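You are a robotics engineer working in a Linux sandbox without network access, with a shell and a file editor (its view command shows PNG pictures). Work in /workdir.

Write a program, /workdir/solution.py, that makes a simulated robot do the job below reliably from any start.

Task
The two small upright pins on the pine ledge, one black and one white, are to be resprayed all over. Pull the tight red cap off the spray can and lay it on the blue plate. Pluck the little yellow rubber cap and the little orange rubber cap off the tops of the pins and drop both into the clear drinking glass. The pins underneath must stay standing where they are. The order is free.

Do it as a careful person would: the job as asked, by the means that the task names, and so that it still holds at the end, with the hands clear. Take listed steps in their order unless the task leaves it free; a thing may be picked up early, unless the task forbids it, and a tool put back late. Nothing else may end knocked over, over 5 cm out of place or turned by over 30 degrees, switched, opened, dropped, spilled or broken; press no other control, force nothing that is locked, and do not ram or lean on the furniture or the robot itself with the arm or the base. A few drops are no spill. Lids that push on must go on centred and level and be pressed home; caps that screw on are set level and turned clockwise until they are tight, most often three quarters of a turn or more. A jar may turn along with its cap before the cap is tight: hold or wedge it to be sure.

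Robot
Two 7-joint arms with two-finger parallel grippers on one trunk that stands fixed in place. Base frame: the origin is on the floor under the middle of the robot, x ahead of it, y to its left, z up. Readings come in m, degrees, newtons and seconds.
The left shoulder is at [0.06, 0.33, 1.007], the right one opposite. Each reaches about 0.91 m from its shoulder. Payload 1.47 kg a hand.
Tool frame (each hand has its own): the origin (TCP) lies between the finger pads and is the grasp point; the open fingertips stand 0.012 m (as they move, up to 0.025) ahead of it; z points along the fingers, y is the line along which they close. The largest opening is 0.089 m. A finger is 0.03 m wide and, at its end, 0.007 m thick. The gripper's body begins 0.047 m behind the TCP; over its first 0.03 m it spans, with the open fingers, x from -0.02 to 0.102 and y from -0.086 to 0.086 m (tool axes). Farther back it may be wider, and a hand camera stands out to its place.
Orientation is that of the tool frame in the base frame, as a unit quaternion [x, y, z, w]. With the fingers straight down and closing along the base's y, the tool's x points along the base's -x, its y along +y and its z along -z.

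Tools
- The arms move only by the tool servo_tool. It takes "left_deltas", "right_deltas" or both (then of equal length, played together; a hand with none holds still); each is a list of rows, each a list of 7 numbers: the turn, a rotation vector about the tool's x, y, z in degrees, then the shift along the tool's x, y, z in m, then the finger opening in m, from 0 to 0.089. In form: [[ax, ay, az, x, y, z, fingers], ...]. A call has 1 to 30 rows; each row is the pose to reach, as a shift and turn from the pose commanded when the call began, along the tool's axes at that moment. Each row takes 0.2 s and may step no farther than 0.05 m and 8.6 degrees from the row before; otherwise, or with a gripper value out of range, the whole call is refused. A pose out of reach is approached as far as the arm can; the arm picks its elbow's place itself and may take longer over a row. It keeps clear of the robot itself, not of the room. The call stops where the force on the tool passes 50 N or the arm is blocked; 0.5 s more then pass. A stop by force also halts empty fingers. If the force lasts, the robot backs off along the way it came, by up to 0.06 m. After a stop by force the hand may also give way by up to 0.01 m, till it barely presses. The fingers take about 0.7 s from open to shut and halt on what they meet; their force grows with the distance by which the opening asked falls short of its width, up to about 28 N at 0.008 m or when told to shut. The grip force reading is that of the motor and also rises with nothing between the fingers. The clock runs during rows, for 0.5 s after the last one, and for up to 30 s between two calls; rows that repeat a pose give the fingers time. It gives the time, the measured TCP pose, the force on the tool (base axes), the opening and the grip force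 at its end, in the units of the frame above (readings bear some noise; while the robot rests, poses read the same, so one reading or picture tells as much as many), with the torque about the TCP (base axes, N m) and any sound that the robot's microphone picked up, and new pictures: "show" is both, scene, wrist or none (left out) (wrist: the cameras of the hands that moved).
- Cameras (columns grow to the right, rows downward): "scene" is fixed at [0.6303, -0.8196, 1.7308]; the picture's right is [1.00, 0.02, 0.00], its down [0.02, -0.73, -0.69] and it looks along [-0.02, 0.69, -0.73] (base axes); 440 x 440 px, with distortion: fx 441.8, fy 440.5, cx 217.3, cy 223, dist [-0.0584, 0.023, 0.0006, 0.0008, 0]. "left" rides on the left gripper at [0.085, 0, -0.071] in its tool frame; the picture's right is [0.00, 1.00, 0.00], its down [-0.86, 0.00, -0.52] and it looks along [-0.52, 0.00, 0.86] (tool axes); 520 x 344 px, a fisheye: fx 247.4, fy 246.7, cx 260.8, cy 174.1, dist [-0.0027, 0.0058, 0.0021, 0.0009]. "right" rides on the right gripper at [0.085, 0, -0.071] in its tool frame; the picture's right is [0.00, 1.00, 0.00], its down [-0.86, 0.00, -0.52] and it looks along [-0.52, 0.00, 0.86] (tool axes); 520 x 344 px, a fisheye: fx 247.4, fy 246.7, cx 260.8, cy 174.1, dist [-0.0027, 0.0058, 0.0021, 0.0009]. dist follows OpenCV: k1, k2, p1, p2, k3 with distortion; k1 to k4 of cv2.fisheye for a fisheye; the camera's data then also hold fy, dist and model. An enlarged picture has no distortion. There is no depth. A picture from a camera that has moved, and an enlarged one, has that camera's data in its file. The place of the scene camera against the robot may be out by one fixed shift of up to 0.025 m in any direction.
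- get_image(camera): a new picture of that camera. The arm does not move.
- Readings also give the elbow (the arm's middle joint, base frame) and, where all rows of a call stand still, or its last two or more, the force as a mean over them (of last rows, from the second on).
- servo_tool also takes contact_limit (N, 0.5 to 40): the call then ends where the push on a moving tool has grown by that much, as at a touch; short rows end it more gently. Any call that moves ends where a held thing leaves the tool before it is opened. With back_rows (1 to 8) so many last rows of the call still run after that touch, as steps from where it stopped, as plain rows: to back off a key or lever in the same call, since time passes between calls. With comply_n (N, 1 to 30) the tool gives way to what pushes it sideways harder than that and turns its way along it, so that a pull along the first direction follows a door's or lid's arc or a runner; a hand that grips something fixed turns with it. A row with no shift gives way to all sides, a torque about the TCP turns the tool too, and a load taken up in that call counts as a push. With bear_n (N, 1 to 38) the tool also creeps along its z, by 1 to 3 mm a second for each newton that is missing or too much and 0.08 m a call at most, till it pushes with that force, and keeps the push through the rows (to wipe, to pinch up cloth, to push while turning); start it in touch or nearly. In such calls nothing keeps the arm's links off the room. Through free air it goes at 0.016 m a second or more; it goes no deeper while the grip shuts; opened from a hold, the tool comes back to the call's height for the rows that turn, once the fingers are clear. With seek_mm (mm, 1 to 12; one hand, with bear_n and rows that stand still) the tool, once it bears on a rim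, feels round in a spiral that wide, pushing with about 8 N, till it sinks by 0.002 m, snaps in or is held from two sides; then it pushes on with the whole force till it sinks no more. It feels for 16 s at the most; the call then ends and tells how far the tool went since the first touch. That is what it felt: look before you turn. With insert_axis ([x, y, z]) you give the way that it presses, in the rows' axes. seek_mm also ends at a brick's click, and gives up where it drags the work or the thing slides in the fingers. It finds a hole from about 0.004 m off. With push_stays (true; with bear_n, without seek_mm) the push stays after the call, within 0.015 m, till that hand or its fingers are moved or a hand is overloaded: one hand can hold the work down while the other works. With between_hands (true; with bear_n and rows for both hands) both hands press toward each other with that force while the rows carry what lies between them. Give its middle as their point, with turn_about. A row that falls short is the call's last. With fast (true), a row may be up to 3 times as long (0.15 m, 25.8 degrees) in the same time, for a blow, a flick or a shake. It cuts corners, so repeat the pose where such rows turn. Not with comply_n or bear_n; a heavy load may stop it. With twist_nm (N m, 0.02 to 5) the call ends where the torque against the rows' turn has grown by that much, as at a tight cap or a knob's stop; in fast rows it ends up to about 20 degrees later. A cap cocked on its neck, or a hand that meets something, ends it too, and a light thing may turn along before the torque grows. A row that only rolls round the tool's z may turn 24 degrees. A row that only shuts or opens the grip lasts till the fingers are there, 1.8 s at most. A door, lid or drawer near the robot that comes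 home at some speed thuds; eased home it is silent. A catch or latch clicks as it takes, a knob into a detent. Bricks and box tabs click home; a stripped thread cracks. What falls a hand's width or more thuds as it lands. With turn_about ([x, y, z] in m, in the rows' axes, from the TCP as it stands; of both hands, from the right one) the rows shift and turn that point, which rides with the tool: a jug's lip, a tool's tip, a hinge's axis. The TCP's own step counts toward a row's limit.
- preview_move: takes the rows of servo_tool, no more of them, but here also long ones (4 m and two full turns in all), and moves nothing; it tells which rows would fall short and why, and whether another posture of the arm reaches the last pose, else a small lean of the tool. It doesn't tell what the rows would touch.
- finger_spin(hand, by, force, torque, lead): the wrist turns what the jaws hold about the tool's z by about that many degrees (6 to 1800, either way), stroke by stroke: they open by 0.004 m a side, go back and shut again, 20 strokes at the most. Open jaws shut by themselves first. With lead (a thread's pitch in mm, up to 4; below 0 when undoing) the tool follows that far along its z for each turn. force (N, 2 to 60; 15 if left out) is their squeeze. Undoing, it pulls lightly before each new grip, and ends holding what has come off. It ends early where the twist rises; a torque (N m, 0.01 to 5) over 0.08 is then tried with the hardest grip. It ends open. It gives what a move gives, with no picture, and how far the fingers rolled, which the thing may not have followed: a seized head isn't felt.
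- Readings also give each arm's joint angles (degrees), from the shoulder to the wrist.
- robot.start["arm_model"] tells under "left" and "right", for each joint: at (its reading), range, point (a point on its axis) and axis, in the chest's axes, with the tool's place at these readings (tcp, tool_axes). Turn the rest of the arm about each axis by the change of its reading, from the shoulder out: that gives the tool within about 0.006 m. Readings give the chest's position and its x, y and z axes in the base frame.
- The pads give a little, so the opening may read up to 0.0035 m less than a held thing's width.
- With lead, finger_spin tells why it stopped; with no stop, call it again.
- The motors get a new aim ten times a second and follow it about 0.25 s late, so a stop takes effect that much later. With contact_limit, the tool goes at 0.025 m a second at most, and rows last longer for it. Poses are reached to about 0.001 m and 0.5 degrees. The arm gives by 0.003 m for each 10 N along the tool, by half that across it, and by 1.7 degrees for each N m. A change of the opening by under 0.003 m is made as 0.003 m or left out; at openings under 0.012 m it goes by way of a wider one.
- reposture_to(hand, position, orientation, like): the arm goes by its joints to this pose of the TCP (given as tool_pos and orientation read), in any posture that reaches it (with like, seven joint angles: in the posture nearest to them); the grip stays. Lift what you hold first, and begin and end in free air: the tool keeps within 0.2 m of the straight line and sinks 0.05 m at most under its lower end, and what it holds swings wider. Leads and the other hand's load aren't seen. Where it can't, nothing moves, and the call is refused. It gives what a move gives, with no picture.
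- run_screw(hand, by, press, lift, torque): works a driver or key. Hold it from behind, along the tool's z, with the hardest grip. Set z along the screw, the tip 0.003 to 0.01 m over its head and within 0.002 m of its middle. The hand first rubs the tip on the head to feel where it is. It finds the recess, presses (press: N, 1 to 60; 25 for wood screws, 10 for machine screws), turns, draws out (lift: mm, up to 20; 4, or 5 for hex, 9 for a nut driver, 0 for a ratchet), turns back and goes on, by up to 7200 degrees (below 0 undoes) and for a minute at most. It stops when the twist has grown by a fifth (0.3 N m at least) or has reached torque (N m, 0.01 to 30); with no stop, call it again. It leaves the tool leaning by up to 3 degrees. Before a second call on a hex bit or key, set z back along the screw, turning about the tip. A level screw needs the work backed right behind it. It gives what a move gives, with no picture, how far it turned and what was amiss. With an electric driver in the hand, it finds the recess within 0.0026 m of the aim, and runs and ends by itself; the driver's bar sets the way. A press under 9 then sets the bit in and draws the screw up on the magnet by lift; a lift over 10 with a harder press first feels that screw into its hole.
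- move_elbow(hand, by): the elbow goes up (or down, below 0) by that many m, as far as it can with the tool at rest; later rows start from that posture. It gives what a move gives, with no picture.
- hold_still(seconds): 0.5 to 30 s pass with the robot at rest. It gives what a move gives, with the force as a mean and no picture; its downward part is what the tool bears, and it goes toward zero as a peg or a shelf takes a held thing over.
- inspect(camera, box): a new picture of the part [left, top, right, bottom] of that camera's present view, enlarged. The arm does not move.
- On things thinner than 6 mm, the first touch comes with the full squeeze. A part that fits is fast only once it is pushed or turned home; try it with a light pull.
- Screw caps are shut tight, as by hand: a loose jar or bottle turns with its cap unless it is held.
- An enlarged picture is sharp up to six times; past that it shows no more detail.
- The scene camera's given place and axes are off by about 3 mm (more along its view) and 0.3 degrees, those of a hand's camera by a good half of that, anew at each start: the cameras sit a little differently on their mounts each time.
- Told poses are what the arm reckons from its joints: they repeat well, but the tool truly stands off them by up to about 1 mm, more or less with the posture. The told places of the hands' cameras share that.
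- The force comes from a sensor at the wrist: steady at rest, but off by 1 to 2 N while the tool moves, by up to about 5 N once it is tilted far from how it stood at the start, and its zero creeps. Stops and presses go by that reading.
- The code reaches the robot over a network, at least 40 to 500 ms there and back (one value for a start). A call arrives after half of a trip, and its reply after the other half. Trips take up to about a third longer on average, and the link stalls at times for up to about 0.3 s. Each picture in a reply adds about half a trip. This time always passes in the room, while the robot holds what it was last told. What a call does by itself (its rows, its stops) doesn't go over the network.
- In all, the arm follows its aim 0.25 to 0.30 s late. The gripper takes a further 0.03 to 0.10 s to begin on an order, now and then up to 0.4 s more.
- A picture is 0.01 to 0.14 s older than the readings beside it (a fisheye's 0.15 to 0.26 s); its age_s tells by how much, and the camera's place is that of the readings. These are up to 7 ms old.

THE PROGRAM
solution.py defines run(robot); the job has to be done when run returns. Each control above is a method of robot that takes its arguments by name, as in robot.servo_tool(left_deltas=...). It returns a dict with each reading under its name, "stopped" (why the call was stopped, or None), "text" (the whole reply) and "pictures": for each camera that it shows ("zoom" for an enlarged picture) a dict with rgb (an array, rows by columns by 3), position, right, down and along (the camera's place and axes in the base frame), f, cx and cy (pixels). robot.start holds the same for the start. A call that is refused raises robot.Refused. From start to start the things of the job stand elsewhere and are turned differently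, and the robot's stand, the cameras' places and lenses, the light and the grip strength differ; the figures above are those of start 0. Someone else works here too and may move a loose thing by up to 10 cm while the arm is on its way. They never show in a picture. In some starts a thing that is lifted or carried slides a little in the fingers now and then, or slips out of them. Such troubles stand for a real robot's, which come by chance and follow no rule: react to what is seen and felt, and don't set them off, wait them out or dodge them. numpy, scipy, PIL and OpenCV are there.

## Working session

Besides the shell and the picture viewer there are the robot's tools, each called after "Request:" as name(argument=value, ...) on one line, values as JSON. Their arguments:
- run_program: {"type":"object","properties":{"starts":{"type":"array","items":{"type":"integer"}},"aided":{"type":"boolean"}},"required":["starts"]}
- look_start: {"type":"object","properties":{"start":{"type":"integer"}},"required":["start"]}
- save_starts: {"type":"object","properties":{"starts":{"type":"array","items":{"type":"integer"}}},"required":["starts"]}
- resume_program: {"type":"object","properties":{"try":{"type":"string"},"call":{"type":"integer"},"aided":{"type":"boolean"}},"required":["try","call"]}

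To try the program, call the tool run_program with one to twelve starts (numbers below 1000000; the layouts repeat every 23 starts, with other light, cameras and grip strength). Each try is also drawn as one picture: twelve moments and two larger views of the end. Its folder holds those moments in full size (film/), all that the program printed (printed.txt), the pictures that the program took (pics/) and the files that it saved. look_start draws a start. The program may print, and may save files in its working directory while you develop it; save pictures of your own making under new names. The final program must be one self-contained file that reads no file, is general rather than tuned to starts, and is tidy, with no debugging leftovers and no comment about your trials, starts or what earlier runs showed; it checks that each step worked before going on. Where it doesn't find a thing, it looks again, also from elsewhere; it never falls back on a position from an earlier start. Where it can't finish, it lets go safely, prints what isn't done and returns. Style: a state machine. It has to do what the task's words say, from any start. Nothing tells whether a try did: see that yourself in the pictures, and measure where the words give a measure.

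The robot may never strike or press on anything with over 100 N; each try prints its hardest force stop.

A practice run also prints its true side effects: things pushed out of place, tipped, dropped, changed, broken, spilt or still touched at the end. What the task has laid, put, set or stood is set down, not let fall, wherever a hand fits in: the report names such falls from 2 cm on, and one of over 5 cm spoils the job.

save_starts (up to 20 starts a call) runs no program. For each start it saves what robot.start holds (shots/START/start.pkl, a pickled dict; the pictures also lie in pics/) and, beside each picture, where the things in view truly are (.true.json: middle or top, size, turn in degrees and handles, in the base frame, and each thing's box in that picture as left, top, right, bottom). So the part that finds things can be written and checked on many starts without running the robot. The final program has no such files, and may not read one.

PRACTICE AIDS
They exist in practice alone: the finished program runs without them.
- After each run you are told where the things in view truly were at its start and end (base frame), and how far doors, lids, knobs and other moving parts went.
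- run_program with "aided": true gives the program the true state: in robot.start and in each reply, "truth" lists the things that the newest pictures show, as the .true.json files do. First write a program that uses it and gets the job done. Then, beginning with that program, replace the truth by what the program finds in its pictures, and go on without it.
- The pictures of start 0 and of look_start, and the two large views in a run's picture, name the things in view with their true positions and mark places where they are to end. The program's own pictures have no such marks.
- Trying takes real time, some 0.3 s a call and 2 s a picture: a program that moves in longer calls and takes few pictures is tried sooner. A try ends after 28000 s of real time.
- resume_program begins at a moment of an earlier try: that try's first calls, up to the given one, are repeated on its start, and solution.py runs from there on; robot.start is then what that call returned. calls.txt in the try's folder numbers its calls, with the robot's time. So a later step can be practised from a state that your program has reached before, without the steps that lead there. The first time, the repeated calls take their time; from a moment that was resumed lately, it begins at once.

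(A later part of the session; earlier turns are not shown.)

```bash
cd /workdir && cat dev/p2_see.py
```

```text
# ---------------------------------------------------------------- seeing

def ramp(values, low, high):
    """0 at low, 1 at high, evenly between."""
    return np.clip((values - low) / (high - low), 0, 1).astype(np.float32)


def grid_of(*ticks):
    return np.stack(np.meshgrid(*ticks, indexing="ij"), -1)


class View:
    """A picture, its camera, and for each colour how surely each pixel shows it."""

    def __init__(self, picture):
        rgb = np.asarray(picture["rgb"])
        self.size = np.array(rgb.shape[1::-1])
        self.position = np.array(picture["position"], float)
        self.axes = np.array([picture["right"], picture["down"], picture["along"]], float)
        self.focal = np.array([picture["f"], picture.get("fy", picture["f"])], float)
        self.centre = np.array([picture["cx"], picture["cy"]], float)
        self.bend = [*picture["dist"][::-1], 1] if picture.get("model") == "fisheye" else None

        soft = cv2.GaussianBlur(rgb.astype(np.float32) / 255, (0, 0), 0.7)
        red, green, blue = cv2.split(soft)
        hue, saturation, value = cv2.split(cv2.cvtColor(soft, cv2.COLOR_RGB2HSV))
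        hue, chroma = (hue + 60) % 360 - 60, saturation * value
        wood = (hue > 30) & (hue < 60) & (saturation > 0.35)
        wood = wood & (chroma >= 0.6 * np.percentile(chroma[wood], 95)) if wood.any() else ~wood
        wood_hue, wood_saturation, wood_chroma = (np.median(part[wood]) for part in (hue, saturation, chroma))
        like_wood = ramp(np.abs(hue - wood_hue), 15, 9)
        vivid = ramp(chroma / wood_chroma, 0.12, 0.3)
        paleness = (1 - saturation) / (1 - wood_saturation)

        self.tones = np.log(soft + 0.05)
        self.light = np.log(0.5 * (red + green) + 0.04)
        self.light -= np.median(self.light[wood])
        self.pine = like_wood * ramp(saturation / wood_saturation, 0.6, 0.9) * ramp(chroma / wood_chroma, 0.4, 0.65)
        self.colours = {
            "red": vivid * ramp(saturation, 0.3, 0.55) * ramp(hue / wood_hue, 0.6, 0.3),
            "orange": vivid * ramp(saturation, 0.4, 0.6) * ramp(hue / wood_hue, 0.82, 0.52) * ramp(hue, 3, 10),
            "yellow": vivid * like_wood * ramp(paleness, 0.9, 0.5),
            "yellow in glass": vivid * like_wood * ramp(paleness, 1.15, 0.8),
            "bare": 1 - self.pine,
            "blue": ramp((blue - red) / (value + 0.04), 0.1, 0.3) * ramp(blue - green, -0.01, 0.02)}

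    def pixels(self, points):
        seen = (np.asarray(points, float) - self.position) @ self.axes.T
        aside = np.hypot(seen[..., 0], seen[..., 1]) + 1e-12
        angle = np.minimum(np.arctan2(aside, seen[..., 2]), 1.5)
        radius = np.tan(angle) if self.bend is None else angle * np.polyval(self.bend, angle ** 2)
        return self.centre + self.focal * seen[..., :2] * (radius / aside)[..., None]

    def sample(self, image, points):
        """The image's values where the points appear; not a number outside the picture."""
        pixels = self.pixels(points).astype(np.float32)
        values = cv2.remap(image, pixels.reshape(len(pixels), -1, 2), None, cv2.INTER_LINEAR, borderValue=[np.nan] * 4)
        return values.reshape(pixels.shape[:-1] + image.shape[2:])

    def pixel_size(self, points):
        """What one pixel spans at these points, m."""
        return np.linalg.norm(np.asarray(points) - self.position, axis=-1) / self.focal[0]


class Sight(View):
    """A new picture of a hand's camera, of which parts can be had enlarged."""

    def __init__(self, hand):
        self.robot, self.hand = hand.robot, hand.name
        super().__init__(self.robot.get_image(camera=self.hand)["pictures"][self.hand])
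        self.leave_out_fingers(hand.pose, hand.gap)

    def leave_out_fingers(self, pose, gap):
        """The black fingers must not be taken for the can's bands or the glass's rim."""
        mask = np.zeros(self.light.shape, np.uint8)
        for pad, back, link in np.reshape(fingers(gap), (2, 3)):
            root = [0, 0.010 * np.sign(pad.centre[1]), -0.050]
            links = np.vstack([link.skin, root])[:, None] + link.pad * np.vstack([np.eye(3), -np.eye(3)])
            for points in (np.vstack([pad.skin, back.skin]), links.reshape(-1, 3)):
                pixels = self.pixels(pose[:3] + points @ axes_of(pose).T)
                cv2.fillConvexPoly(mask, cv2.convexHull(pixels.astype(np.int32)), 1)
        hidden = ndimage.binary_dilation(mask, iterations=3)
        self.tones[hidden] = self.light[hidden] = np.nan

    def close_up(self, point, radius):
        half = int(np.clip(radius / self.pixel_size(point), 40, self.size[1] // 2 - 1))
        column, row = np.clip(self.pixels(point), half, self.size - 1 - half).astype(int).tolist()
        box = [column - half, row - half, column + half, row + half]
        return View(self.robot.inspect(camera=self.hand, box=box)["pictures"]["zoom"])


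def span(ticks, shares):
    """The stretch of ticks over which the shares are mostly high."""
    total = np.cumsum(shares - 0.4)
    last = np.argmax(total - np.minimum.accumulate(total))
    return ticks[np.argmin(total[:last + 1])], ticks[last]


def pine_seen(views, points):
    return np.max([np.nan_to_num(view.sample(view.pine, points)) for view in views], 0)


def find_ledge(views):
    """The ledge's front, back and right end."""
    xs, ys = np.arange(0.35, 1.25, 0.004), np.arange(-0.90, 0.10, 0.004)
    seen = ndimage.binary_opening(pine_seen(views, grid_of(xs, ys, [LEDGE]))[..., 0] > 0.5, np.ones((3, 3)))
    patches, _ = ndimage.label(seen)
    pine = patches == np.bincount(patches.ravel(), patches.ravel() > 0).argmax()
    front, back = span(xs, np.minimum(2 * pine[:, (ys > -0.35) & (ys < 0.05)].mean(1), 1))
    if not 0.25 < back - front < 0.42:
        return None
    on_ledge = pine[(xs > front + 0.02) & (xs < back - 0.02)]
    return front, back, span(ys, np.minimum(3 * on_ledge.mean(0), 1))[0]


def find_tubs(views, front, back):
    """The row of tubs: where no camera sees any pine through the space that a tub would fill."""
    xs, ys = np.arange(front, back, 0.004), np.arange(-0.20, 0.60, 0.004)
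    pine = pine_seen(views, grid_of(xs, ys, np.linspace(LEDGE + 0.002, TUB_TOP - 0.002, 9)))
    near, far = span(xs, 1 - 4 * pine[:, ys > 0.40].mean((1, 2)))
    if not 0.08 < far - near < 0.2:
        return None
    clear = ndimage.binary_opening(pine[(xs > near + 0.012) & (xs < far - 0.012), :, -1].mean(0) > 0.15, np.ones(3))
    end = np.max(ys[clear & (ys < 0.45)], initial=ys[0])
    return near - 0.004, far + 0.004, end - 0.004


TURNS = np.radians(np.arange(5, 360, 10))


def rings(middles, radius, turns):
    """Points at these turns on a level circle about each of the middles."""
    return middles[:, None] + radius * np.stack([np.cos(turns), np.sin(turns), 0 * turns], -1)


class Shape:
    """A round thing of one colour: its radii at foot and head, its height, and its axis."""

    def __init__(self, colour, foot, head, height, axis=(0, 0, 1), sides=4):
        self.colour, self.axis = colour, np.array(axis, float)
        self.radii, self.half = (foot, head), height / 2
        self.sides = np.tile(np.linspace(-1, 1, 2 * sides + 1)[1::2], 2)

    def outline(self, eye, middles):
        """Points round the outline as seen from the eye, the way out at each, and their shares of its length."""
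        height = (eye - middles) @ self.axis[:, None]
        facing = eye - middles - height * self.axis
        away = np.linalg.norm(facing, axis=1, keepdims=True) + 1e-9
        graze = np.arccos(np.minimum(np.mean(self.radii) / away, 1))
        ends = np.sign(height) * np.where(np.cos(TURNS) > np.cos(graze), -1, 1)
        levels = np.hstack([ends, self.sides + 0 * graze])
        angles = np.hstack([TURNS + 0 * graze, graze * np.repeat([1, -1], len(self.sides) // 2)])[..., None]
        outward = np.cos(angles) * facing[:, None] + np.sin(angles) * np.cross(self.axis, facing)[:, None]
        outward /= away[..., None]
        points = (middles[:, None] + np.interp(levels, [-1, 1], self.radii)[..., None] * outward
                  + self.half * levels[..., None] * self.axis)
        side = 4 * self.half * np.sin(graze) * away / np.hypot(away, height) / max(len(self.sides), 1)
        lengths = np.hstack([0 * ends + np.mean(self.radii) * 2 * np.pi / len(TURNS), side + 0 * self.sides])
        outward[:, :len(TURNS)] += 0.4 * (ends * np.abs(np.cos(TURNS)))[..., None] * self.axis
        return points, outward, lengths / lengths.sum(1, keepdims=True)

    def step_across(self, view, image, middles, least):
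        """The image's values just within the outline less those just outside, and their shares of its length."""
        points, outward, shares = self.outline(view.position, middles)
        outward *= np.maximum(1.4 * view.pixel_size(middles), least)[:, None, None]
        return np.nan_to_num(view.sample(image, points - outward) - view.sample(image, points + outward)), shares

    def score(self, view, middles, step):
        """How well the picture fits the thing at each of the middles, which lie step apart; 1 at best."""
        contrast, shares = self.step_across(view, view.colours[self.colour], middles, max(step, 0.0012))
        return (shares * contrast).sum(1)


class CanShape(Shape):
    """The glossy can has no colour of its own. It shows by its edges and its two black bands."""

    def score(self, view, middles, step):
        contrast, shares = self.step_across(view, view.tones, middles, max(step, 0.002))
        edges = (shares * np.tanh(np.linalg.norm(contrast, axis=-1) / 0.4)).sum(1)
        facing = view.position - middles
        turns = np.arctan2(facing[:, 1:2], facing[:, :1]) + np.radians(np.linspace(-45, 45, 7))
        upper, lower, before = (
            view.sample(view.light, rings(middles * [1, 1, 0] + [0, 0, LEDGE + height], radius, turns))
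            for radius, height in ((0.032, 0.1395), (0.032, 0.012), (0.040, 0)))
        upper_band = np.nan_to_num(ramp(upper, -0.2, -0.9)).mean(1)
        lower_band = np.nan_to_num(ramp(before - lower, 0, 0.4)).mean(1)
        return edges * upper_band * (0.6 + 0.4 * lower_band)


class RimShape(Shape):
    """The glass shows by its rim, a thin dark ring."""

    def score(self, view, middles, step):
        margin = np.maximum(2.2 * view.pixel_size(middles), 0.0035)[:, None, None]
        within, on, outside = (view.sample(view.light, rings(middles, self.radii[0] + grow, TURNS))
                               for grow in (-margin, 0, margin))
        return np.tanh(np.nan_to_num(np.minimum(within, outside) - on) / 0.2).clip(-0.3).mean(1)


PLATE = Shape("blue", 0.098, 0.098, 0.001, sides=0)
CAN = CanShape(None, 0.032, 0.032, 0.141, sides=10)
RIM = RimShape(None, 0.039, 0.039, 0)
LID = Shape("red", 0.032, 0.031, 0.051)
LYING_LIDS = [Shape("red", 0.032, 0.032, 0.051, (np.cos(turn), np.sin(turn), 0))
              for turn in np.radians(range(0, 180, 15))]
CAPS = {colour: Shape(colour, 0.0118, 0.0088, 0.019, sides=2) for colour in COLOURS}
IN_GLASS = {"orange": "orange", "yellow": "yellow in glass"}
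PIN_FOOT = Shape("bare", 0.011, 0.011, 0.004, sides=0)

MOVED_AT_MOST = 0.13             # how far from its last place a thing is sought
Find = collections.namedtuple("Find", "score middle")


def about(middle, reach, step):
    """A level grid of points round a middle."""
    ticks = np.arange(-round(reach / step), round(reach / step) + 1) * step
    return middle + grid_of(ticks, ticks, [0]).reshape(-1, 3)


def search(view, shape, middles, step, count=1):
    """The best places for a shape, apart from one another, each refined on ever finer grids."""
    parts = np.array_split(middles, len(middles) // 4000 + 1)
    scores = np.concatenate([shape.score(view, part, step) for part in parts])
    finds = []
    for _ in range(count):
        middle, fine = middles[scores.argmax()], step
        scores[np.linalg.norm(middles - middle, axis=1) < 0.025] = -1
        while fine > 0.0004:
            fine /= 3
            near = about(middle, 4 * fine, fine)
            values = shape.score(view, near, fine)
            middle = near[values.argmax()]
        finds.append(Find(values.max(), middle))
    return sorted(finds, key=lambda find: -find.score)


def convincing(find, score, place):
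    """Whether a find has that score; a thing partly hidden needs less if it is in its known place."""
    in_place = place is not None and np.linalg.norm(find.middle[:len(place)] - place) < 0.012
    return find.score > (0.6 * score if in_place else score)


class Look:
    """One look through a hand's camera, which brings the room up to date."""

    def __init__(self, sight, room):
        self.sight, self.room = sight, room

    def finds(self, thing):
        """Seek a thing and note its place; tells whether it was found."""
        if thing.endswith("cap"):
            return self.finds_cap(thing.split()[0])
        if thing == "lid" and not self.room.capped:
            return self.finds_lid()
        find = getattr(self, thing)()
        if find:
            self.note("can" if thing == "lid" else thing, find)
        return find is not None

    def note(self, thing, find):
        """A look from afar is less exact; it changes a known place only if the thing has plainly been moved."""
        place = getattr(self.room, thing)
        if (place is None or np.linalg.norm(find.middle[:2] - place) > 0.02
                or np.linalg.norm(find.middle - self.sight.position) < 0.36):
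            setattr(self.room, thing, find.middle[:2])

    def glance_at(self, thing):
        """Note the place of a bystander, if it shows plainly."""
        find = self.glass(enlarge=False) if thing == "glass" else getattr(self, thing)()
        if find and find.score > {"can": 0.6, "plate": 0.45, "glass": 0.4}[thing]:
            self.note(thing, find)

    def seek(self, shape, height, step, near, count=1):
        """Search the ledge for a shape whose middle is at that height; only near a place, if one is given."""
        room = self.room
        middles = grid_of(np.arange(room.front, room.back, step), np.arange(room.end, 0.45, step), [height])
        middles = middles.reshape(-1, 3)
        if near is not None:
            distances = np.linalg.norm(middles[:, :2] - near[:2], axis=1)
            middles = middles[distances <= distances.min() + MOVED_AT_MOST]
        return search(self.sight, shape, middles, step, count)

    def closer(self, shape, find, radius):
        """A view that shows a find in detail, and the find as it is there."""
        if self.sight.pixel_size(find.middle) < 0.001:
            return self.sight, find
        view = self.sight.close_up(find.middle, radius)
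        return view, search(view, shape, about(find.middle, 0.012, 0.001), 0.001)[0]

    def plate(self):
        find = self.seek(PLATE, PLATE_TOP - 0.001, 0.012, self.room.plate)[0]
        return find if convincing(find, 0.3, self.room.plate) else None

    def lid(self):
        """The lid on the can."""
        find = self.seek(LID, LID_TOP - LID_HEIGHT / 2, 0.006, self.room.can)[0]
        return find if find.score > 0.45 else None

    def can(self):
        find = self.lid() if self.room.capped else None
        if find or self.room.can is None:
            return find
        find = self.seek(CAN, LEDGE + 0.0755, 0.005, self.room.can)[0]
        return find if convincing(find, 0.52, self.room.can) else None

    def glass(self, enlarge=True):
        for find in self.seek(RIM, GLASS_TOP - 0.001, 0.003, self.room.glass, 3):
            if enlarge and find.score > 0.06:
                _, find = self.closer(RIM, find, 0.08)
            if convincing(find, 0.33, self.room.glass):
                return find
        return None

    def finds_lid(self):
        """The lid may stand or lie, or have fallen back onto the can."""
        room = self.room
        near = None if room.lid is None else room.lid.centre
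        find, shape = self.seek(LID, PLATE_WELL + LID_HEIGHT / 2, 0.006, near)[0], LID
        middle = find.middle
        if room.plate is None or np.linalg.norm(middle[:2] - room.plate) > PLATE_RADIUS:
            find = search(self.sight, LID, about(middle - [0, 0, PLATE_WELL - LEDGE], 0.02, 0.004), 0.004)[0]
        for lying in LYING_LIDS:
            middles = about(find.middle * [1, 1, 0] + [0, 0, middle[2] + 0.002], 0.03, 0.004)
            other = search(self.sight, lying, middles, 0.004)[0]
            if other.score > find.score + 0.05 * (shape is LID):
                find, shape = other, lying
        if room.can is not None:
            on_can = search(self.sight, LID, about([*room.can, LID_TOP - LID_HEIGHT / 2], 0.012, 0.004), 0.004)[0]
            if on_can.score > max(find.score, 0.4):
                room.capped, room.lid = True, None
                return True
        if find.score < 0.4:
            return False
        axes = Rotation.align_vectors([shape.axis], [[0, 0, 1]])[0].as_matrix()
        room.lid = Solid(find.middle, [CAN_RADIUS, CAN_RADIUS, LID_HEIGHT / 2], axes, cylinder=True)
        return True

    def finds_cap(self, colour):
        """A rubber cap may be on its pin, lie loose, or be in the glass."""
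        room, shape = self.room, CAPS[colour]
        for on_pin, height in ((True, PIN_TOP), (False, LEDGE)):
            for find in self.seek(shape, height + CAP_HEIGHT / 2, 0.003, room.caps.get(colour), 2):
                if find.score < 0.2 or self.through_glass(find.middle):
                    continue
                view, find = self.closer(shape, find, 0.04)
                if (convincing(find, 0.45 if on_pin else 0.35, room.caps.get(colour))
                        and (not on_pin or self.pin_under(view, colour, find))):
                    room.caps[colour] = find.middle
                    room.in_glass.discard(colour)
                    if on_pin:
                        room.pins[colour] = find.middle[:2]
                    return True
        if colour in room.caps or colour not in room.pins or room.glass is None:
            return False
        floor = np.array([*room.glass, GLASS_FLOOR + CAP_HEIGHT / 2])
        line = np.linspace(self.sight.position, floor, 50)
        if min(solid.distance(line).min() for solid in room.solids("ledge", "glass", "plate")) < 0.005:
            return False
        view = self.sight.close_up(floor, 0.06)
        patches = rings(about(floor, 0.018, 0.003), 0.006, TURNS)
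        if np.nan_to_num(view.sample(view.colours[IN_GLASS[colour]], patches)).mean(1).max() > 0.75:
            room.in_glass.add(colour)
        return colour in room.in_glass

    def through_glass(self, middle):
        """Whether what appears at that place might as well be at the bottom of the glass."""
        if self.room.glass is None:
            return False
        ray = middle - self.sight.position
        floor = self.sight.position + ray * (GLASS_FLOOR + CAP_HEIGHT / 2 - self.sight.position[2]) / ray[2]
        return np.linalg.norm(floor[:2] - self.room.glass) < GLASS_RADIUS - 0.002

    def pin_under(self, view, colour, find):
        if np.linalg.norm(find.middle[:2] - self.room.pins.get(colour, np.inf)) < 0.008:
            return True
        foot = find.middle * [1, 1, 0] + [0, 0, LEDGE + 0.002]
        return search(view, PIN_FOOT, about(foot, 0.002, 0.001), 0.001)[0].score > 0.3
```

```bash
cd /workdir && cat dev/p3_job.py
```

```text
# ----------------------------------------------------------------- hands

# Joint angles, alike for both arms, with the elbow outward: the hand hanging down, and at rest.
HANGING_JOINTS = [-38, 19, 70, 51, -21, 121, 10]
RESTING_JOINTS = [-100, 60, 147, 133, -68, 65, 48]

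CAN_FELT = 2.5                   # N; a hand that bears the can feels more than this
CAN_LEG = 0.02                   # dragged this far by its neck, the can still rights itself


def rows_to(poses, position, axes):
    """The turns and shifts that lead to the poses from a tool at that position with those axes."""
    turns = Rotation.from_matrix(axes.T @ axes_of(poses)).as_rotvec(degrees=True)
    return np.c_[turns, (poses[:, :3] - position) @ axes]


class Hand:
    """One arm with its gripper."""

    def __init__(self, robot, name, readings):
        self.robot, self.name, self.readings = robot, name, readings
        self.opening = OPEN          # as asked
        self.holds = None            # the name of the held thing
        self.width = 0.0             # the gap that it gave when it was gripped
        self.pitch = 0.0             # the hand's pitch then
        self.load = []               # its solids, in the tool frame
        self.unloaded = 0.0          # the upward force before it was gripped
        self.way_out = None          # where to back off to from a grasp

    def reading(self, what):
        return np.array(self.readings[f"{self.name}_{what}"], float)

    @property
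    def gap(self):
        return float(self.reading("finger_gap"))

    @property
    def borne(self):
        """How hard the held thing pulls the hand down."""
        return self.unloaded - self.reading("contact_force")[2]

    @property
    def axes(self):
        return Rotation.from_quat(self.reading("orientation")).as_matrix()

    @property
    def pose(self):
        _, y, z = self.axes.T
        heading = np.arctan2(y[0], -y[1])
        pitch = np.arctan2(-z[2], z[0] * np.cos(heading) + z[1] * np.sin(heading))
        return np.array([*self.reading("tool_pos"), np.degrees(heading), np.degrees(pitch)])

    def solids(self):
        return [part.in_room(self.pose) for part in hand_solids(self.gap) + self.load]

    def send(self, rows, **options):
        rows = [[*map(float, row), self.opening] for row in rows]
        reply = self.robot.servo_tool(**{f"{self.name}_deltas": rows}, **options)
        self.readings.update(reply)
        if self.holds and self.gap < max(self.width - 0.008, self.opening + 0.0015):
            lost, self.holds, self.load = self.holds, None, []
            raise Slip(lost)
        return reply["stopped"]

    def follow(self, path, step, **options):
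        """Go through the poses, pausing at each; tells why it stopped early, if it did."""
        poses = np.vstack([np.vstack([along([a, b], step, 6.0)[1:], b]) for a, b in zip(path[:-1], path[1:])])
        position, axes = self.reading("tool_pos"), self.axes
        for first in range(0, len(poses), 29):
            part = poses[first:first + 29]
            stopped = self.send(rows_to(part, position, axes), **options)
            if stopped:
                return stopped
            position, axes = part[-1, :3], axes_of(part[-1])
        return None

    def go(self, path, step=0.025, **options):
        """Go through the poses and make sure of arriving."""
        goal = path[-1]
        stopped = self.follow(path, step, **options)
        if not stopped and 0.002 < np.linalg.norm(self.pose[:3] - goal[:3]) < 0.010:
            stopped = self.follow([self.pose, goal], step, **options)
        if stopped or np.linalg.norm(self.pose[:3] - goal[:3]) > 0.004:
            raise Setback(f"the {self.name} hand did not arrive ({stopped or 'it fell short'})")

    def reaches(self, path):
        poses = along(path, 0.03, 10.0)
        poses = poses[np.linspace(1, len(poses) - 1, min(len(poses) - 1, 30)).round().astype(int)]
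        rows = [[*row, self.opening] for row in rows_to(poses, self.reading("tool_pos"), self.axes).tolist()]
        return "short" not in self.robot.preview_move(**{f"{self.name}_deltas": rows})["text"]

    def reposture(self, pose, like):
        orientation = Rotation.from_matrix(axes_of(pose)).as_quat().tolist()
        self.readings.update(self.robot.reposture_to(
            hand=self.name, position=pose[:3].tolist(), orientation=orientation, like=like))

    def turn_elbow_out(self):
        """From the start's pose, with the hand hanging down, to the posture that reaches farthest."""
        side = SIDE[self.name]
        start, hanging = self.pose, np.array([0.45, 0.27 * side, 1.27, -10 * side, 90])
        roll = self.reading("joint angles")[6] * np.sign(self.robot.start["arm_model"][self.name]["axis"][6][2])
        start[3] += 360 * round((roll - start[3]) / 360)
        self.follow([start, hanging], 0.04)
        self.reposture(hanging + [0.05, 0, 0, 0, 0], HANGING_JOINTS)
        self.lower_elbow(1.24)

    @property
    def elbow_out(self):
        first, second, third = self.reading("joint angles")[:3]
        return first < 0 < second and third > 0

    def move_elbow(self, height):
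        by = height - self.reading("elbow")[2]
        if abs(by) > 0.01:
            self.readings.update(self.robot.move_elbow(hand=self.name, by=float(by)))

    def lower_elbow(self, height):
        if self.elbow_out and self.reading("elbow")[2] > height + 0.02:
            self.move_elbow(height)

    def brace_elbow(self):
        """Raise the elbow halfway round, where its joints share the load and the arm lifts twice as much."""
        shoulder, elbow = SHOULDER[self.name], self.reading("elbow")
        arm = point_at(self.pose, WRISTS[0] * [0, 0, 1]) - shoulder
        hub = shoulder + arm * ((elbow - shoulder) @ arm) / (arm @ arm)
        self.move_elbow(hub[2] + 0.58 * np.linalg.norm(elbow - hub))

    def settle(self):
        """At rest, take up the usual posture again."""
        if not self.elbow_out or self.reading("joint angles")[5] < 0:
            with contextlib.suppress(self.robot.Refused):
                self.reposture(self.pose, RESTING_JOINTS)
        self.lower_elbow(1.17)

    def go_to(self, pose, step=0.012, **options):
        self.go([self.pose, pose], step, **options)

    def carry_can(self, path):
        """Take the can along in short legs while it hangs in the fingers; tells whether it arrived."""
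        for pose in along(path, CAN_LEG, 6.0)[1:]:
            if self.borne < CAN_FELT or self.follow([self.pose, pose], 0.007):
                return False
        return True

    def rise_by(self, height, step):
        """Move up from the commanded pose, which under a load is not the measured one."""
        shifts = np.linspace(0, height, int(np.ceil(abs(height) / step)) + 1)[1:]
        return self.send([[0, 0, 0, *(shift * self.axes[2])] for shift in [*shifts, height]])

    def set_fingers(self, opening):
        if opening != self.opening:
            self.opening = opening
            self.send([np.zeros(6)] * 2)

    def grip(self, thing, solids, opening, gaps):
        """Shut on a thing, which must show by a gap between the two given ones."""
        self.unloaded = self.reading("contact_force")[2]
        self.set_fingers(opening)
        if not gaps[0] < self.gap < gaps[1]:
            gap = self.gap
            self.set_fingers(opening_for(gaps[1]))
            raise Setback(f"the fingers shut to {gap * 1000:.0f} mm instead of on the {thing}")
        self.holds, self.width, self.pitch = thing, self.gap, self.pose[4]
        self.load = [solid.in_tool(self.pose) for solid in solids]

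    def release(self):
        self.holds, self.load = None, []
        self.set_fingers(opening_for(self.width))

    def set_down(self, depth):
        """Lower the held thing until it stands, at most by depth, and let go of it."""
        start = self.pose
        if not self.follow([start, start - depth * UP], 0.003, contact_limit=3):
            raise Setback(f"the {self.holds} met nothing to stand on")
        self.way_out = backed(self.pose + 0.002 * UP, STAND_OFF)
        self.release()

    def back_off(self):
        if self.way_out is not None and not self.holds:
            way_out, self.way_out = self.way_out, None
            self.go_to(way_out)


# --------------------------------------------------------------- the job

MOST_TRIES = 7                   # at each part of the job
MOST_SETBACKS = 18               # in all
MOST_REGRASPS = 6                # each time the can is carried

# Poses to look from, their x counted from the ledge's front. The first is where the hand rests.
LOOKOUTS = {"right": [[-0.14, -0.22, 1.23, 8, 34], [-0.04, -0.02, 1.23, 12, 44], [-0.06, -0.42, 1.21, 25, 38]],
            "left": [[-0.14, 0.24, 1.23, -22, 34], [-0.04, 0.36, 1.23, -20, 42], [-0.04, 0.10, 1.23, -25, 44]]}
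FIRST_FRONTS = (0.60, 0.52, 0.68)    # fronts to look from until the ledge's own is seen


class Job:
    """The state machine. Each state is a method that returns the next state, or raises a Setback."""

    def __init__(self, robot):
        self.robot = robot
        readings = dict(robot.start)
        self.hands = {name: Hand(robot, name, readings) for name in ("right", "left")}
        self.room = Room()
        self.task = "ledge"              # the part of the job in hand
        self.hand = None                 # the hand that does it
        self.tries = collections.Counter()
        self.unseen = []                 # what the last survey did not find
        self.can_home = None             # where the can stood before it was carried off
        self.can_turn = 0.0              # how far it has been turned since
        self.can_target = None
        self.regrasps = 0                # on the way there

    def run(self):
        state, setbacks = self.wake, 0
        while state and setbacks < MOST_SETBACKS:
            try:
                state = state()
            except (Setback, self.robot.Refused) as setback:
                print(f"{self.task}: {setback}")
                state, setbacks = self.recover, setbacks + 1
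        self.finish()

    # ---- helpers

    def may_try(self, task):
        return self.tries[task] < MOST_TRIES

    def begin(self, task):
        self.task = task
        self.tries[task] += 1

    def held(self):
        return {hand.holds for hand in self.hands.values()}

    def lookout(self, hand, number=0):
        return np.array(LOOKOUTS[hand.name][number], float) + [self.room.front, 0, 0, 0, 0]

    def obstacles(self, hand, *without):
        other = self.hands["left" if hand.name == "right" else "right"]
        return self.room.solids(*without) + other.solids()

    def way(self, hand, goal):
        if self.room.back is None:
            return [hand.pose, goal]
        path = route(hand.name, hand.pose, goal, hand.gap, self.obstacles(hand, hand.holds), hand.load,
                     self.room.hazard)
        if not hand.reaches(path):
            raise Setback(f"the {hand.name} arm would fall short")
        return path

    def travel(self, hand, goal):
        hand.back_off()
        if np.abs((hand.pose - goal) / [1, 1, 1, 500, 500]).max() > 0.004:
            hand.go(self.way(hand, goal), 0.015 if hand.holds else 0.025)

    def look_at(self, hand, thing):
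        """Find a thing afresh, from farther back if need be, and the large things round it; tells its shift."""
        place, start = self.room.place_of(thing), hand.pose
        for distance in (0, 0.06, 0.12):
            if distance:
                self.travel(hand, backed(start, distance))
            look = Look(Sight(hand), self.room)
            for other in ("can", "plate", "glass"):
                if other != thing and other not in self.held() and self.room.place_of(other) is not None:
                    look.glance_at(other)
            if look.finds(thing):
                return np.array([*(self.room.place_of(thing) - place), 0, 0, 0])
        raise Setback(f"the {thing} is not to be seen")

    def close_in(self, hand, thing, opening, plan, spared):
        """Bring the open fingers to the planned grasp, looking on the way in case something is moved."""
        for _ in range(3):
            planned = grasp = plan()
            hand.back_off()
            hand.set_fingers(opening)
            self.travel(hand, backed(grasp, STAND_OFF))
            for distance in (0.4 * STAND_OFF, 0):
                grasp = grasp + self.look_at(hand, thing)
                free = clearance(approach(grasp), hand_solids(opening), self.obstacles(hand, *spared)).min()
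                if np.linalg.norm(grasp - planned) > 0.015 or free < 0.001 or spare_reach(hand.name, grasp) < 0.004:
                    break
                if hand.way_out is None:
                    self.travel(hand, backed(grasp, STAND_OFF))
                hand.way_out = backed(grasp, STAND_OFF)
                hand.go_to(backed(grasp, distance), contact_limit=6)
            else:
                return
        raise Setback(f"the {thing} does not stay in one place")

    def bring_over(self, hand, thing, plan, stand_off):
        """Carry the load to the pose planned over a thing, seeing from stand_off that the thing is still there."""
        for _ in range(4):
            goal = plan()
            self.travel(hand, backed(goal, stand_off))
            shift = self.look_at(hand, thing)
            if np.linalg.norm(shift) < 0.006:
                self.travel(hand, goal + shift)
                return
        raise Setback(f"the {thing} does not stay in one place")

    def cap_grasp(self, hand, colour):
        cap = colour + " cap"
        spared = (cap, colour + " pin") if self.room.on_pin(colour) else (cap,)
        return plan_cap_grasp(hand.name, self.room.caps[colour], self.room.solids(*spared), self.room.on_pin(colour))

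    def hand_for_cap(self, colour):
        """A hand that reaches both the cap and the glass."""
        for hand in self.hands.values():
            with contextlib.suppress(Setback):
                self.cap_grasp(hand, colour)
                plan_drop(hand.name, self.room.glass, CAP_HELD_AT, self.room.solids(colour + " cap"))
                return hand
        return None

    def lay_pose(self, hand, place, *without):
        return plan_lay(hand.name, place, hand.load[0], hand.pitch, hand.width, self.obstacles(hand, *without))

    def can_move(self, hand, target):
        top = LID_TOP if self.room.capped else CAN_TOP
        return plan_can_move(hand.name, self.room.can, target, -self.can_turn, self.room.solids("can"), top)

    def plan_carry(self, targets):
        """Take the first of the targets to which a hand can carry the can."""
        for target in targets:
            for hand in reversed(self.hands.values()):
                with contextlib.suppress(Setback):
                    pick, put = self.can_move(hand, target)
                    load = [solid.in_tool(pick) for solid in can_solids(self.room.can, self.room.capped)]
                    route(hand.name, pick + CAN_LIFT * UP, put + CAN_LIFT * UP, 2 * CAN_RADIUS,
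                          self.room.solids("can"), load, self.room.hazard)
                    self.hand, self.can_target, self.regrasps = hand, target, 0
                    return self.carry_can
        raise Setback("no way to move the can")

    def work_spots(self, colours):
        """Places at which the can may be uncapped and leaves room to deal with these caps."""
        room, here = self.room, self.room.can
        for spot in room.work_spots()[:24]:
            room.can = spot
            fit = all(self.hand_for_cap(colour) for colour in colours)
            room.can = here
            if fit and (not room.capped or plan_uncapping(spot, room.solids("can"), 0.009)):
                yield spot

    def can_astray(self):
        return 0.0 if self.can_home is None else np.linalg.norm(self.room.can - self.can_home)

    def grip_can(self, hand, plan):
        self.close_in(hand, "can", OPEN, plan, ("can",))
        hand.grip("can", can_solids(self.room.can, self.room.capped), 0.05, (0.060, 0.070))

    def let_go(self, hand):
        """Set down what the hand holds: the can where it is, anything else at the nearest free place."""
        if hand.holds != "can":
            spots = self.room.work_spots()
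            for spot in spots[np.argsort(np.linalg.norm(spots - hand.pose[:2], axis=1))[:60:3]]:
                with contextlib.suppress(Setback):
                    self.travel(hand, self.lay_pose(hand, spot))
                    break
        if hand.holds:
            hand.set_down(hand.pose[2] - LEDGE)

    # ---- states

    def wake(self):
        """Turn both hands from hanging down to looking ahead, cameras on top."""
        for hand in self.hands.values():
            hand.turn_elbow_out()
            hand.go_to(np.array(LOOKOUTS[hand.name][0], float) + [FIRST_FRONTS[0], 0, 0, 0, 0], 0.04)
        return self.measure_ledge

    def measure_ledge(self):
        self.begin("ledge")
        room = self.room
        for front in FIRST_FRONTS:
            room.front = front
            for hand in self.hands.values():
                self.travel(hand, self.lookout(hand))
            views = [Sight(hand) for hand in self.hands.values()]
            edges = find_ledge(views)
            if edges:
                room.front, room.back, room.end = edges
                room.tubs = find_tubs(views, room.front, room.back)
                return self.survey
        raise Setback("the ledge is not to be seen")

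    def survey(self):
        """Look for everything from the free hands' resting places, and from elsewhere for what is missing."""
        self.task = "survey"
        room = self.room
        things = ["can", "plate", "glass"] + ["lid"] * (not room.capped)
        things += [colour + " cap" for colour in COLOURS if colour not in room.in_glass]
        self.unseen = [thing for thing in things if thing not in self.held()]
        free = [hand for hand in self.hands.values() if not hand.holds]
        for hand in free:
            self.travel(hand, self.lookout(hand))
            hand.settle()
        for number, hand in itertools.product(range(len(LOOKOUTS["right"])), free):
            if self.unseen:
                self.travel(hand, self.lookout(hand, number))
                look = Look(Sight(hand), room)
                self.unseen = [thing for thing in self.unseen if not look.finds(thing)]
                self.travel(hand, self.lookout(hand))
        return self.survey if room.forget(self.unseen) else self.choose

    def choose(self):
        """Go on with what is held; else the rubber caps, then the red cap, then the can's return."""
        room = self.room
        for self.hand in self.hands.values():
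            if self.hand.holds:
                self.begin(self.hand.holds)
                return self.lay_lid if self.hand.holds == "lid" else self.drop_cap
        caps = [colour for colour in COLOURS
                if colour in room.caps and room.glass is not None and self.may_try(colour + " cap")]
        for colour in caps:
            self.hand = self.hand_for_cap(colour)
            if self.hand:
                self.begin(colour + " cap")
                return self.pluck_cap
        if caps and room.can is not None and self.may_try("making room"):
            self.begin("making room")
            return self.plan_carry(self.work_spots(caps))
        if room.plate is not None and self.may_try("lid"):
            if room.capped and room.can is not None:
                self.begin("lid")
                if plan_uncapping(room.can, room.solids("can")):
                    return self.hold_can
                return self.plan_carry(self.work_spots([]))
            if room.lid is not None and not room.lid_on_plate():
                self.begin("lid")
                return self.pick_up_lid
        if self.can_astray() > 0.015 and self.may_try("can"):
            self.begin("can")
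            return self.plan_carry(room.spots_near(self.can_home))
        return None

    def pluck_cap(self):
        room, hand, cap = self.room, self.hand, self.task
        colour = cap.split()[0]
        self.close_in(hand, cap, CAP_OPEN, lambda: self.cap_grasp(hand, colour), (cap, colour + " pin"))
        hand.grip(cap, [Solid(room.caps[colour], [0, 0, 0], pad=0.015)], 0.013, (0.015, 0.030))
        del room.caps[colour]
        hand.way_out = None
        hand.go_to(hand.pose + 0.03 * UP, 0.005)
        return self.drop_cap

    def drop_cap(self):
        room, hand = self.room, self.hand
        self.bring_over(hand, "glass", lambda: plan_drop(hand.name, room.glass, hand.load[0].centre, room.solids()),
                        DROP_STAND_OFF)
        hand.way_out = backed(hand.pose, DROP_STAND_OFF)
        hand.release()
        return self.survey

    def carry_can(self):
        """Take the can to its target just above the ledge, grasping it anew where it slides down."""
        room, hand = self.room, self.hand
        self.grip_can(hand, lambda: self.can_move(hand, self.can_target)[0])
        if self.can_home is None:
            self.can_home = room.can
        pick = hand.pose
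        put = plan_can_put(hand.name, pick, room.can, self.can_target, -self.can_turn, room.solids("can"))
        try:
            hand.go_to(pick + CAN_LIFT * UP, 0.003)
            arrived = hand.carry_can(self.way(hand, put + CAN_LIFT * UP))
        finally:
            self.can_turn += hand.pose[3] - pick[3]
            room.can = point_at(hand.pose, axes_of(pick).T @ [*(room.can - pick[:2]), 0])[:2]
            hand.way_out = backed(hand.pose, STAND_OFF)
        hand.set_down(CAN_LIFT + 0.02)
        if not arrived:
            self.regrasps += 1
            if self.regrasps > MOST_REGRASPS:
                raise Setback("the can keeps sliding down in the fingers")
            return self.carry_can
        if self.task == "can":
            self.can_home = room.can
        return self.survey

    def hold_can(self):
        def plan():
            poses = plan_uncapping(self.room.can, self.room.solids("can"), LEAST_ROOM)
            if not poses:
                raise Setback("no way to get both hands to the can")
            return poses[0]

        self.grip_can(self.hands["left"], plan)
        return self.pull_lid

    def pull_lid(self):
        room, left, right = self.room, self.hands["left"], self.hands["right"]
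        self.close_in(right, "lid", OPEN, lambda: plan_pull(room.can, room.solids("can"), left.pose), ("can",))
        right.brace_elbow()
        right.grip("lid", [post(room.can, CAN_RADIUS, CAN_SHOULDER, LID_TOP)], 0.05, (0.058, 0.070))
        start = right.pose
        room.capped = False
        stopped = right.rise_by(LID_LIFT, 0.003)
        for _ in range(4):
            if stopped or right.borne < CAN_FELT:
                break
            stopped = right.rise_by(0.01, 0.003)
        if right.pose[2] - start[2] < LID_LIFT - 0.005 or right.borne > CAN_FELT:
            right.follow([right.pose, start], 0.004, contact_limit=30)
            right.release()
            raise Setback("the red cap does not come off")
        right.way_out, self.hand = None, right
        return self.lay_lid

    def lay_lid(self):
        room, hand = self.room, self.hand
        self.bring_over(hand, "plate", lambda: self.lay_pose(hand, room.plate, "plate"), 0)
        lid = hand.load[0]
        hand.set_down(LID_HOVER + 0.015)
        room.lid = lid.in_room(hand.pose)
        return self.recover

    def pick_up_lid(self):
        room = self.room
        hand = self.hand = self.hands["right"]
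        self.close_in(hand, "lid", OPEN, lambda: plan_lid_grasp(hand.name, room.lid, room.solids("lid")), ("lid",))
        hand.grip("lid", [room.lid], 0.04, (0.044, 0.070))
        room.lid, hand.way_out = None, None
        hand.go_to(hand.pose + LID_HOVER * UP, 0.005)
        return self.lay_lid

    def recover(self):
        """Back the empty hands off, let go of the can and of what cannot be delivered, and look afresh."""
        if self.room.back is None:
            return self.measure_ledge if self.may_try("ledge") else None
        for hand in self.hands.values():
            hand.back_off()
        for hand in self.hands.values():
            if hand.holds == "can" or hand.holds and not self.may_try(hand.holds):
                self.let_go(hand)
        return self.survey

    def finish(self):
        """Leave the hands empty and clear, and say what is not done."""
        room = self.room
        for hand in self.hands.values():
            with contextlib.suppress(Setback, self.robot.Refused):
                if hand.holds:
                    self.let_go(hand)
                if room.back is not None:
                    self.travel(hand, self.lookout(hand))
        undone = [f"the {colour} cap is not seen in the glass" for colour in COLOURS if colour not in room.in_glass]
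        if not room.lid_on_plate():
            undone.append("the red cap is not seen on the plate")
        if "can" in self.unseen or self.can_astray() > 0.045:
            undone.append("the can is not seen standing in its place")
        print("Not done: " + "; ".join(undone) + "." if undone else "Done.")


def run(robot):
    Job(robot).run()
```

```bash
cd /workdir && sed -n 195,265p dev/p1_plan.py; cat dev/hook.py dev/lib.py dev/offl.py dev/t_fp.py dev/build.sh dev/lg.sh
```

```text
def merit(hand, poses, room, pitch, plenty=0.020):
    """Room counts most, then spare reach, then an easy turn of the wrist."""
    poses = np.array(poses)
    turn = np.abs(poses[:, 3] - [bearing(hand, pose) for pose in poses])
    value = (np.minimum(room, plenty) + 0.15 * np.minimum(spare_reach(hand, poses), 0.03)
             - 6e-5 * turn - 1.2e-4 * np.abs(poses[:, 4] - pitch))
    return np.where(room >= LEAST_ROOM, value, -np.inf)


def best(choices, values, what):
    if not len(values) or not np.isfinite(np.max(values)):
        raise Setback(f"no way to {what}")
    return choices[int(np.argmax(values))]


def plan_cap_grasp(hand, middle, solids, on_pin):
    """A grasp of a rubber cap, on its pin or lying loose."""
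    grasps = [pose_at(middle, CAP_HELD_AT, bearing(hand, middle) + turn, pitch)
              for turn in range(-50, 51, 10) for pitch in range(25, 71, 5)]
    if on_pin:
        grasps = [grasp - 0.003 * UP for grasp in grasps]
    else:
        lowest = [0.016 * np.sin(np.radians(g[4])) + 0.0155 * np.cos(np.radians(g[4])) for g in grasps]
        grasps = [g + max(LEDGE + 0.0055 + drop - middle[2], 0) * UP for g, drop in zip(grasps, lowest)]
    room = np.minimum(rate(hand, [approach(g) for g in grasps], hand_solids(CAP_OPEN), solids),
                      rate(hand, [rise(g, 0.03) for g in grasps], hand_solids(0.024), solids))
    return best(grasps, merit(hand, grasps, room, 42, plenty=0.012), "reach a rubber cap")


def plan_drop(hand, glass, held_at, solids):
    """Where to let go of a rubber cap, as low and as near the glass's middle as can be."""
    heading = bearing(hand, glass)
    outward = np.array([np.cos(np.radians(heading)), np.sin(np.radians(heading))])
    drops, losses = [], []
    for short, height, turn, pitch in itertools.product(
            (0, 0.006, 0.012), (0.033, 0.042), range(-45, 46, 9), range(15, 66, 6)):
        drops.append(pose_at([*(glass - short * outward), GLASS_TOP + height], held_at, heading + turn, pitch))
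        losses.append(0.35 * short + 0.6 * height)
    room = rate(hand, [approach(drop, DROP_STAND_OFF) for drop in drops], hand_solids(CAP_OPEN), solids)
    return best(drops, merit(hand, drops, room, 35, plenty=0.014) - losses, "reach over the glass")


def can_grasp(place, height, heading, pitch):
    ahead = np.array([np.cos(np.radians(heading)), np.sin(np.radians(heading))])
    return np.array([*(place - CAN_SHORT * ahead), height, heading, pitch])


def can_grasps(hand, place, turns, solids, top):
    """Grasps of the can's body and the room that each has; the can reaches up to top."""
    grasps = np.array([can_grasp(place, LEDGE + height, bearing(hand, place) + turn, pitch)
                       for height in (0.055, 0.08, 0.10, 0.115, 0.127)
                       for turn in turns for pitch in (6, 12, 17, 22, 26)])
    room = rate(hand, [approach(grasp) for grasp in grasps], hand_solids(OPEN), solids)
    by_can = clearance(grasps, BODY, [post(place, CAN_RADIUS, LEDGE, top)])
    return grasps, np.where(by_can >= 0.002, room, -1.0)


def lid_pulls(place, solids):
    """The right hand's grasps of the lid on the can, their paths and the room that each has."""
    pulls = np.array([pose_at([*place, LID_TOP - LID_GRIP], [0, 0, 0.002], bearing("right", place) + turn, pitch)
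                      for turn in range(-10, 71, 10) for pitch in (34, 42)])
    paths = np.array([np.vstack([approach(pull), rise(pull, LID_LIFT)]) for pull in pulls])
    return pulls, paths, rate("right", paths, hand_solids(OPEN), solids)


def pull_merit(pulls, paths, room, hold, least):
    """The merit of each pull that stays at least that far from the left hand's hold."""
    other = [part.in_room(hold) for part in hand_solids(2 * CAN_RADIUS)]
    apart = np.full(len(pulls), -1.0)


# ---- dev hook
import json as _json, time as _time
np.set_printoptions(precision=4, suppress=True, linewidth=170)
_LOG = []; _PICS = []; _STATE = ['']; _R = [None]
def _log(x): _LOG.append(x)
class _Robot:
    def __init__(s, r):
        s._r, s.start, s.Refused = r, r.start, r.Refused; s.n = 0; s.known = {}; s.by = {}; s.last = r.start; s.note(r.start.get('truth'))
    def note(s, truth):
        by = {}
        for th in truth or []: by.setdefault(th['name'], []).append(th)
        s.by.update(by)
        for name in ('spray can', 'tumbler', 'side plate', 'lid'):
            if name in by:
                c = np.array(by[name][0]['centre'])
                if name in s.known and np.linalg.norm(c - s.known[name]) > 0.004: _log(f'   MOVED {name} {s.known[name]} -> {c}')
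                s.known[name] = c
    def __getattr__(s, name):
        f = getattr(s._r, name)
        def call(**kw):
            r = f(**kw); s.n += 1
            if r.get('pictures') and 'truth' in r: s.note(r['truth'])
            if name == 'servo_tool':
                s.last = r
                h = 'left' if 'left_deltas' in kw else 'right'
                o = 'right' if h == 'left' else 'left'
                _log(f"  #{s.n} t={r['clock']:.1f} {h} n={len(kw[h + '_deltas'])} p={np.array(r[h + '_tool_pos'])} F={r[h + '_contact_force']} gap={r[h + '_finger_gap']} gf={r[h + '_grasp_force']} q={[round(x) for x in r[h + '_joint angles']]} oF={r.get(o + '_contact_force')} op={r.get(o + '_tool_pos')} stop={r['stopped']}")
                extra = [l for l in r['text'].split('\n') if any(w in l for w in ('short', 'sound', 'thud', 'click', 'reach', 'clear of'))]
                if extra: _log('     TEXT ' + ' | '.join(extra)[:400])
            if name in ('reposture_to', 'move_elbow'): _log(f"  #{s.n} t={r['clock']:.1f} {name} {kw['hand']} q={[round(x) for x in r[kw['hand'] + '_joint angles']]} elbow={r[kw['hand'] + '_elbow']} stop={r['stopped']}")
            if name == 'preview_move' and 'short' in r['text']: _log('     PREVIEW ' + r['text'])
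            if r.get('pictures'):
                k = list(r['pictures'])[0]
                _PICS.append(dict(n=s.n, kind=k, position=list(map(float, r['pictures'][k]['position'])), truth=r.get('truth'), state=_STATE[0], gap={h: s.last[h + '_finger_gap'] for h in ('left', 'right')}))
            return r
        return call
_NAMES = {'can': 'spray can', 'plate': 'side plate', 'glass': 'tumbler', 'lid': 'lid', 'yellow cap': 'masking cap', 'orange cap': 'masking cap'}
_SCORES = []
_search = search
def search(view, shape, middles, step, count=1):
    f = _search(view, shape, middles, step, count)
    if shape not in LYING_LIDS: _SCORES.append(round(float(f[0].score), 2))
    return f
def _err(room, thing):
    try: p = room.place_of(thing)
    except Exception: return 'in glass' if thing.split()[0] in room.in_glass else None
    if p is None: return None
    T = [np.array(t['centre']) for t in _R[0].by.get(_NAMES[thing], [])]
    if not T: return p
    t = min(T, key=lambda t: np.linalg.norm(t[:2] - p)); e = (p - t[:2]) * 1000
    z = f' z={room.caps[thing.split()[0]][2]:.3f}/{t[2]:.3f}' if thing.endswith('cap') else ''
    return f"{p} err={e.round(1)}{z}{' BIGERR' if np.linalg.norm(e) > 9 else ''}"
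_finds, _glance = Look.finds, Look.glance_at
def _f(self, thing):
    _SCORES.clear(); ok = _finds(self, thing)
    _log(f"   see#{_R[0].n} {self.sight.hand} {thing}: {_err(self.room, thing) if ok else 'NOT FOUND'} s={_SCORES}"); return ok
def _g(self, thing):
    _SCORES.clear(); old = self.room.place_of(thing); _glance(self, thing)
    if self.room.place_of(thing) is not old: _log(f"   glance#{_R[0].n} {thing}: {_err(self.room, thing)} s={_SCORES}")
Look.finds, Look.glance_at = _f, _g
def _wrap(name):
    f = getattr(Job, name)
    def g(self):
        _STATE[0] = name; _log(f'== {name} task={self.task} t={_R[0].last["clock"]:.0f} #{_R[0].n}')
        return f(self)
    setattr(Job, name, g)
for _n in 'wake measure_ledge survey choose pluck_cap drop_cap carry_can hold_can pull_lid lay_lid pick_up_lid recover finish'.split(): _wrap(_n)
_close = Job.close_in
def _close_in(self, hand, thing, *a):
    _close(self, hand, thing, *a); _log(f'   at {thing}: {hand.name} {hand.pose}')
Job.close_in = _close_in
_print = print
def print(*a):
    _print(*a); _log('!! ' + ' '.join(map(str, a)))
def run(robot):
    _R[0] = _Robot(robot); job = Job(_R[0])
    try: job.run()
    finally:
        r = job.room; _log(f'ledge {r.front} {r.back} {r.end} tubs {r.tubs}')
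        open('log.txt', 'w').write('\n'.join(_LOG) + '\n'); _json.dump(_PICS, open('piclog.json', 'w'))
_rise = Hand.rise_by
def _stepwise(self, height, step):
    if not (_STATE[0] == 'pull_lid' and _MEASURE): return _rise(self, height, step)
    peak = 0
    for k in range(int(round(height / 0.0046))):
        stopped = _rise(self, 0.0046, step); peak = max(peak, self.borne)
        if stopped: break
    _print(f'PULL peak {peak:.1f}'); return stopped
Hand.rise_by = _stepwise; _MEASURE = False
import json,glob,os,sys,time
exec(''.join(open(f'/workdir/dev/{p}.py').read() for p in('p0_head','p1_plan','p2_see')))
np.set_printoptions(precision=4,suppress=True,linewidth=190)
def loadpic(f):
    c=json.load(open(f+'.json')); c['rgb']=cv2.imread(f+'.png')[...,::-1]; return c
def run_pics(run):
    """[(log entry, path)] of a run"""
    L=json.load(open(run+'/piclog.json')); F=sorted(f[:-4] for f in glob.glob(run+'/pics/*.png') if not os.path.basename(f).startswith('000_'))
    assert len(L)==len(F),(run,len(L),len(F))
    return list(zip(L,F))
def save(ims,out,cols):
    h=max(i.shape[0] for i in ims); w=max(i.shape[1] for i in ims); rows=(len(ims)+cols-1)//cols
    W=np.zeros((rows*h,cols*w,3),np.uint8)
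    for k,i in enumerate(ims): W[k//cols*h:k//cols*h+i.shape[0],k%cols*w:k%cols*w+i.shape[1]]=i
    cv2.imwrite(out,W[...,::-1])
def all_pics(pred=lambda e:True, runs='0*'):
    out=[]
    for run in sorted(glob.glob(f'/workdir/runs/{runs}_start*')):
        if os.path.exists(run+'/piclog.json'):
            out+=[(e,f) for e,f in run_pics(run) if pred(e)]
    return out
def label(im,text):
    im=np.ascontiguousarray(im); cv2.putText(im,text,(4,14),cv2.FONT_HERSHEY_SIMPLEX,0.45,(0,0,0),3); cv2.putText(im,text,(4,14),cv2.FONT_HERSHEY_SIMPLEX,0.45,(255,255,255),1); return im
def short(f): return f.split('/')[-3].replace('_start','s')+'/'+os.path.basename(f)[:5]
exec(open('/workdir/dev/lib.py').read())
CAM=np.array([[0,1,0],[-0.856,0,-0.517],[-0.517,0,0.856]])
def tool_pose(pic):
    A=np.array([pic['right'],pic['down'],pic['along']]).T@CAM
    p=np.array(pic['position'])-A@[0.085,0,-0.071]; _,y,z=A.T
    h=np.arctan2(y[0],-y[1]); return np.array([*p,np.degrees(h),np.degrees(np.arctan2(-z[2],z[0]*np.cos(h)+z[1]*np.sin(h)))])
class Off(Sight):
    def __init__(s,e,f,mask=True):
        pic=loadpic(f); View.__init__(s,pic); s.rgb=pic['rgb']; s.pose=tool_pose(pic); s.hand=e['kind']
        if mask: s.leave_out_fingers(s.pose,e['gap'][e['kind']])
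    def close_up(s,p,r): return s
exec(open('/workdir/dev/offl.py').read())
rng=np.random.default_rng(0); out=collections.defaultdict(list)
for run in sorted(sum([glob.glob(f'/workdir/runs/{p}') for p in sys.argv[1:]],[])):
    if not os.path.exists(run+'/piclog.json') or '012_start107' in run: continue
    last=open(run+'/log.txt').read().strip().split('\n')[-1].split(); by={}; seen=set()
    for e,f in run_pics(run):
        for t in e['truth'] or []: by[t['name']]=np.array(t['centre'])
        if e['kind']=='zoom' or len({'spray can','side plate','tumbler'}&set(by))<3: continue
        key=(e['state'],tuple(np.round(e['position'],2)))
        if key in seen: continue
        seen.add(key)
        v=Off(e,f); r=Room(); r.front,r.back,r.end=map(float,last[1:4]); L=Look(v,r)
        for name,tn,shape,h,step in(('can','spray can',CAN,LEDGE+0.0755,0.005),('plate','side plate',PLATE,PLATE_TOP-0.001,0.012),('glass','tumbler',RIM,GLASS_TOP-0.001,0.003)):
            c=by[tn][:2]; F=L.seek(shape,h,step,c,3)
            err=[np.linalg.norm(x.middle[:2]-c) for x in F]
            tp=max([x.score for x,d in zip(F,err) if d<0.015],default=0); fp=[(x.score,d) for x,d in zip(F,err) if d>=0.03]
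            fp=max(fp,default=(0,0)); out[name].append((float(fp[0]),float(tp),round(fp[1],3),e['state'],short(f),e['n']))
for name,L in out.items():
    print(name,len(L))
    for x in sorted([x for x in L if x[0]>x[1]],reverse=True)[:10]: print('   fp %.2f tp %.2f'%x[:2],*x[2:])
import pickle; pickle.dump(dict(out),open('/tmp/fp.pkl','wb'))
#!/bin/bash
# build.sh see|final [extra hook]
cd /workdir
cat dev/p0_head.py dev/p1_plan.py dev/p2_see.py dev/p3_job.py > solution.py
[ $1 = see ] && cat dev/hook.py $2 >> solution.py
python3 -m py_compile solution.py && rm -rf __pycache__; wc -l solution.py
#!/bin/bash
# lg.sh run [grep pattern context]
sed 's/ gf=[^ ]*//; s/ op=\[[^]]*\]//; s/ oF=\[[^]]*\]//; s/ stop=None//' /workdir/runs/$1/log.txt | cut -c1-${W:-260}
```

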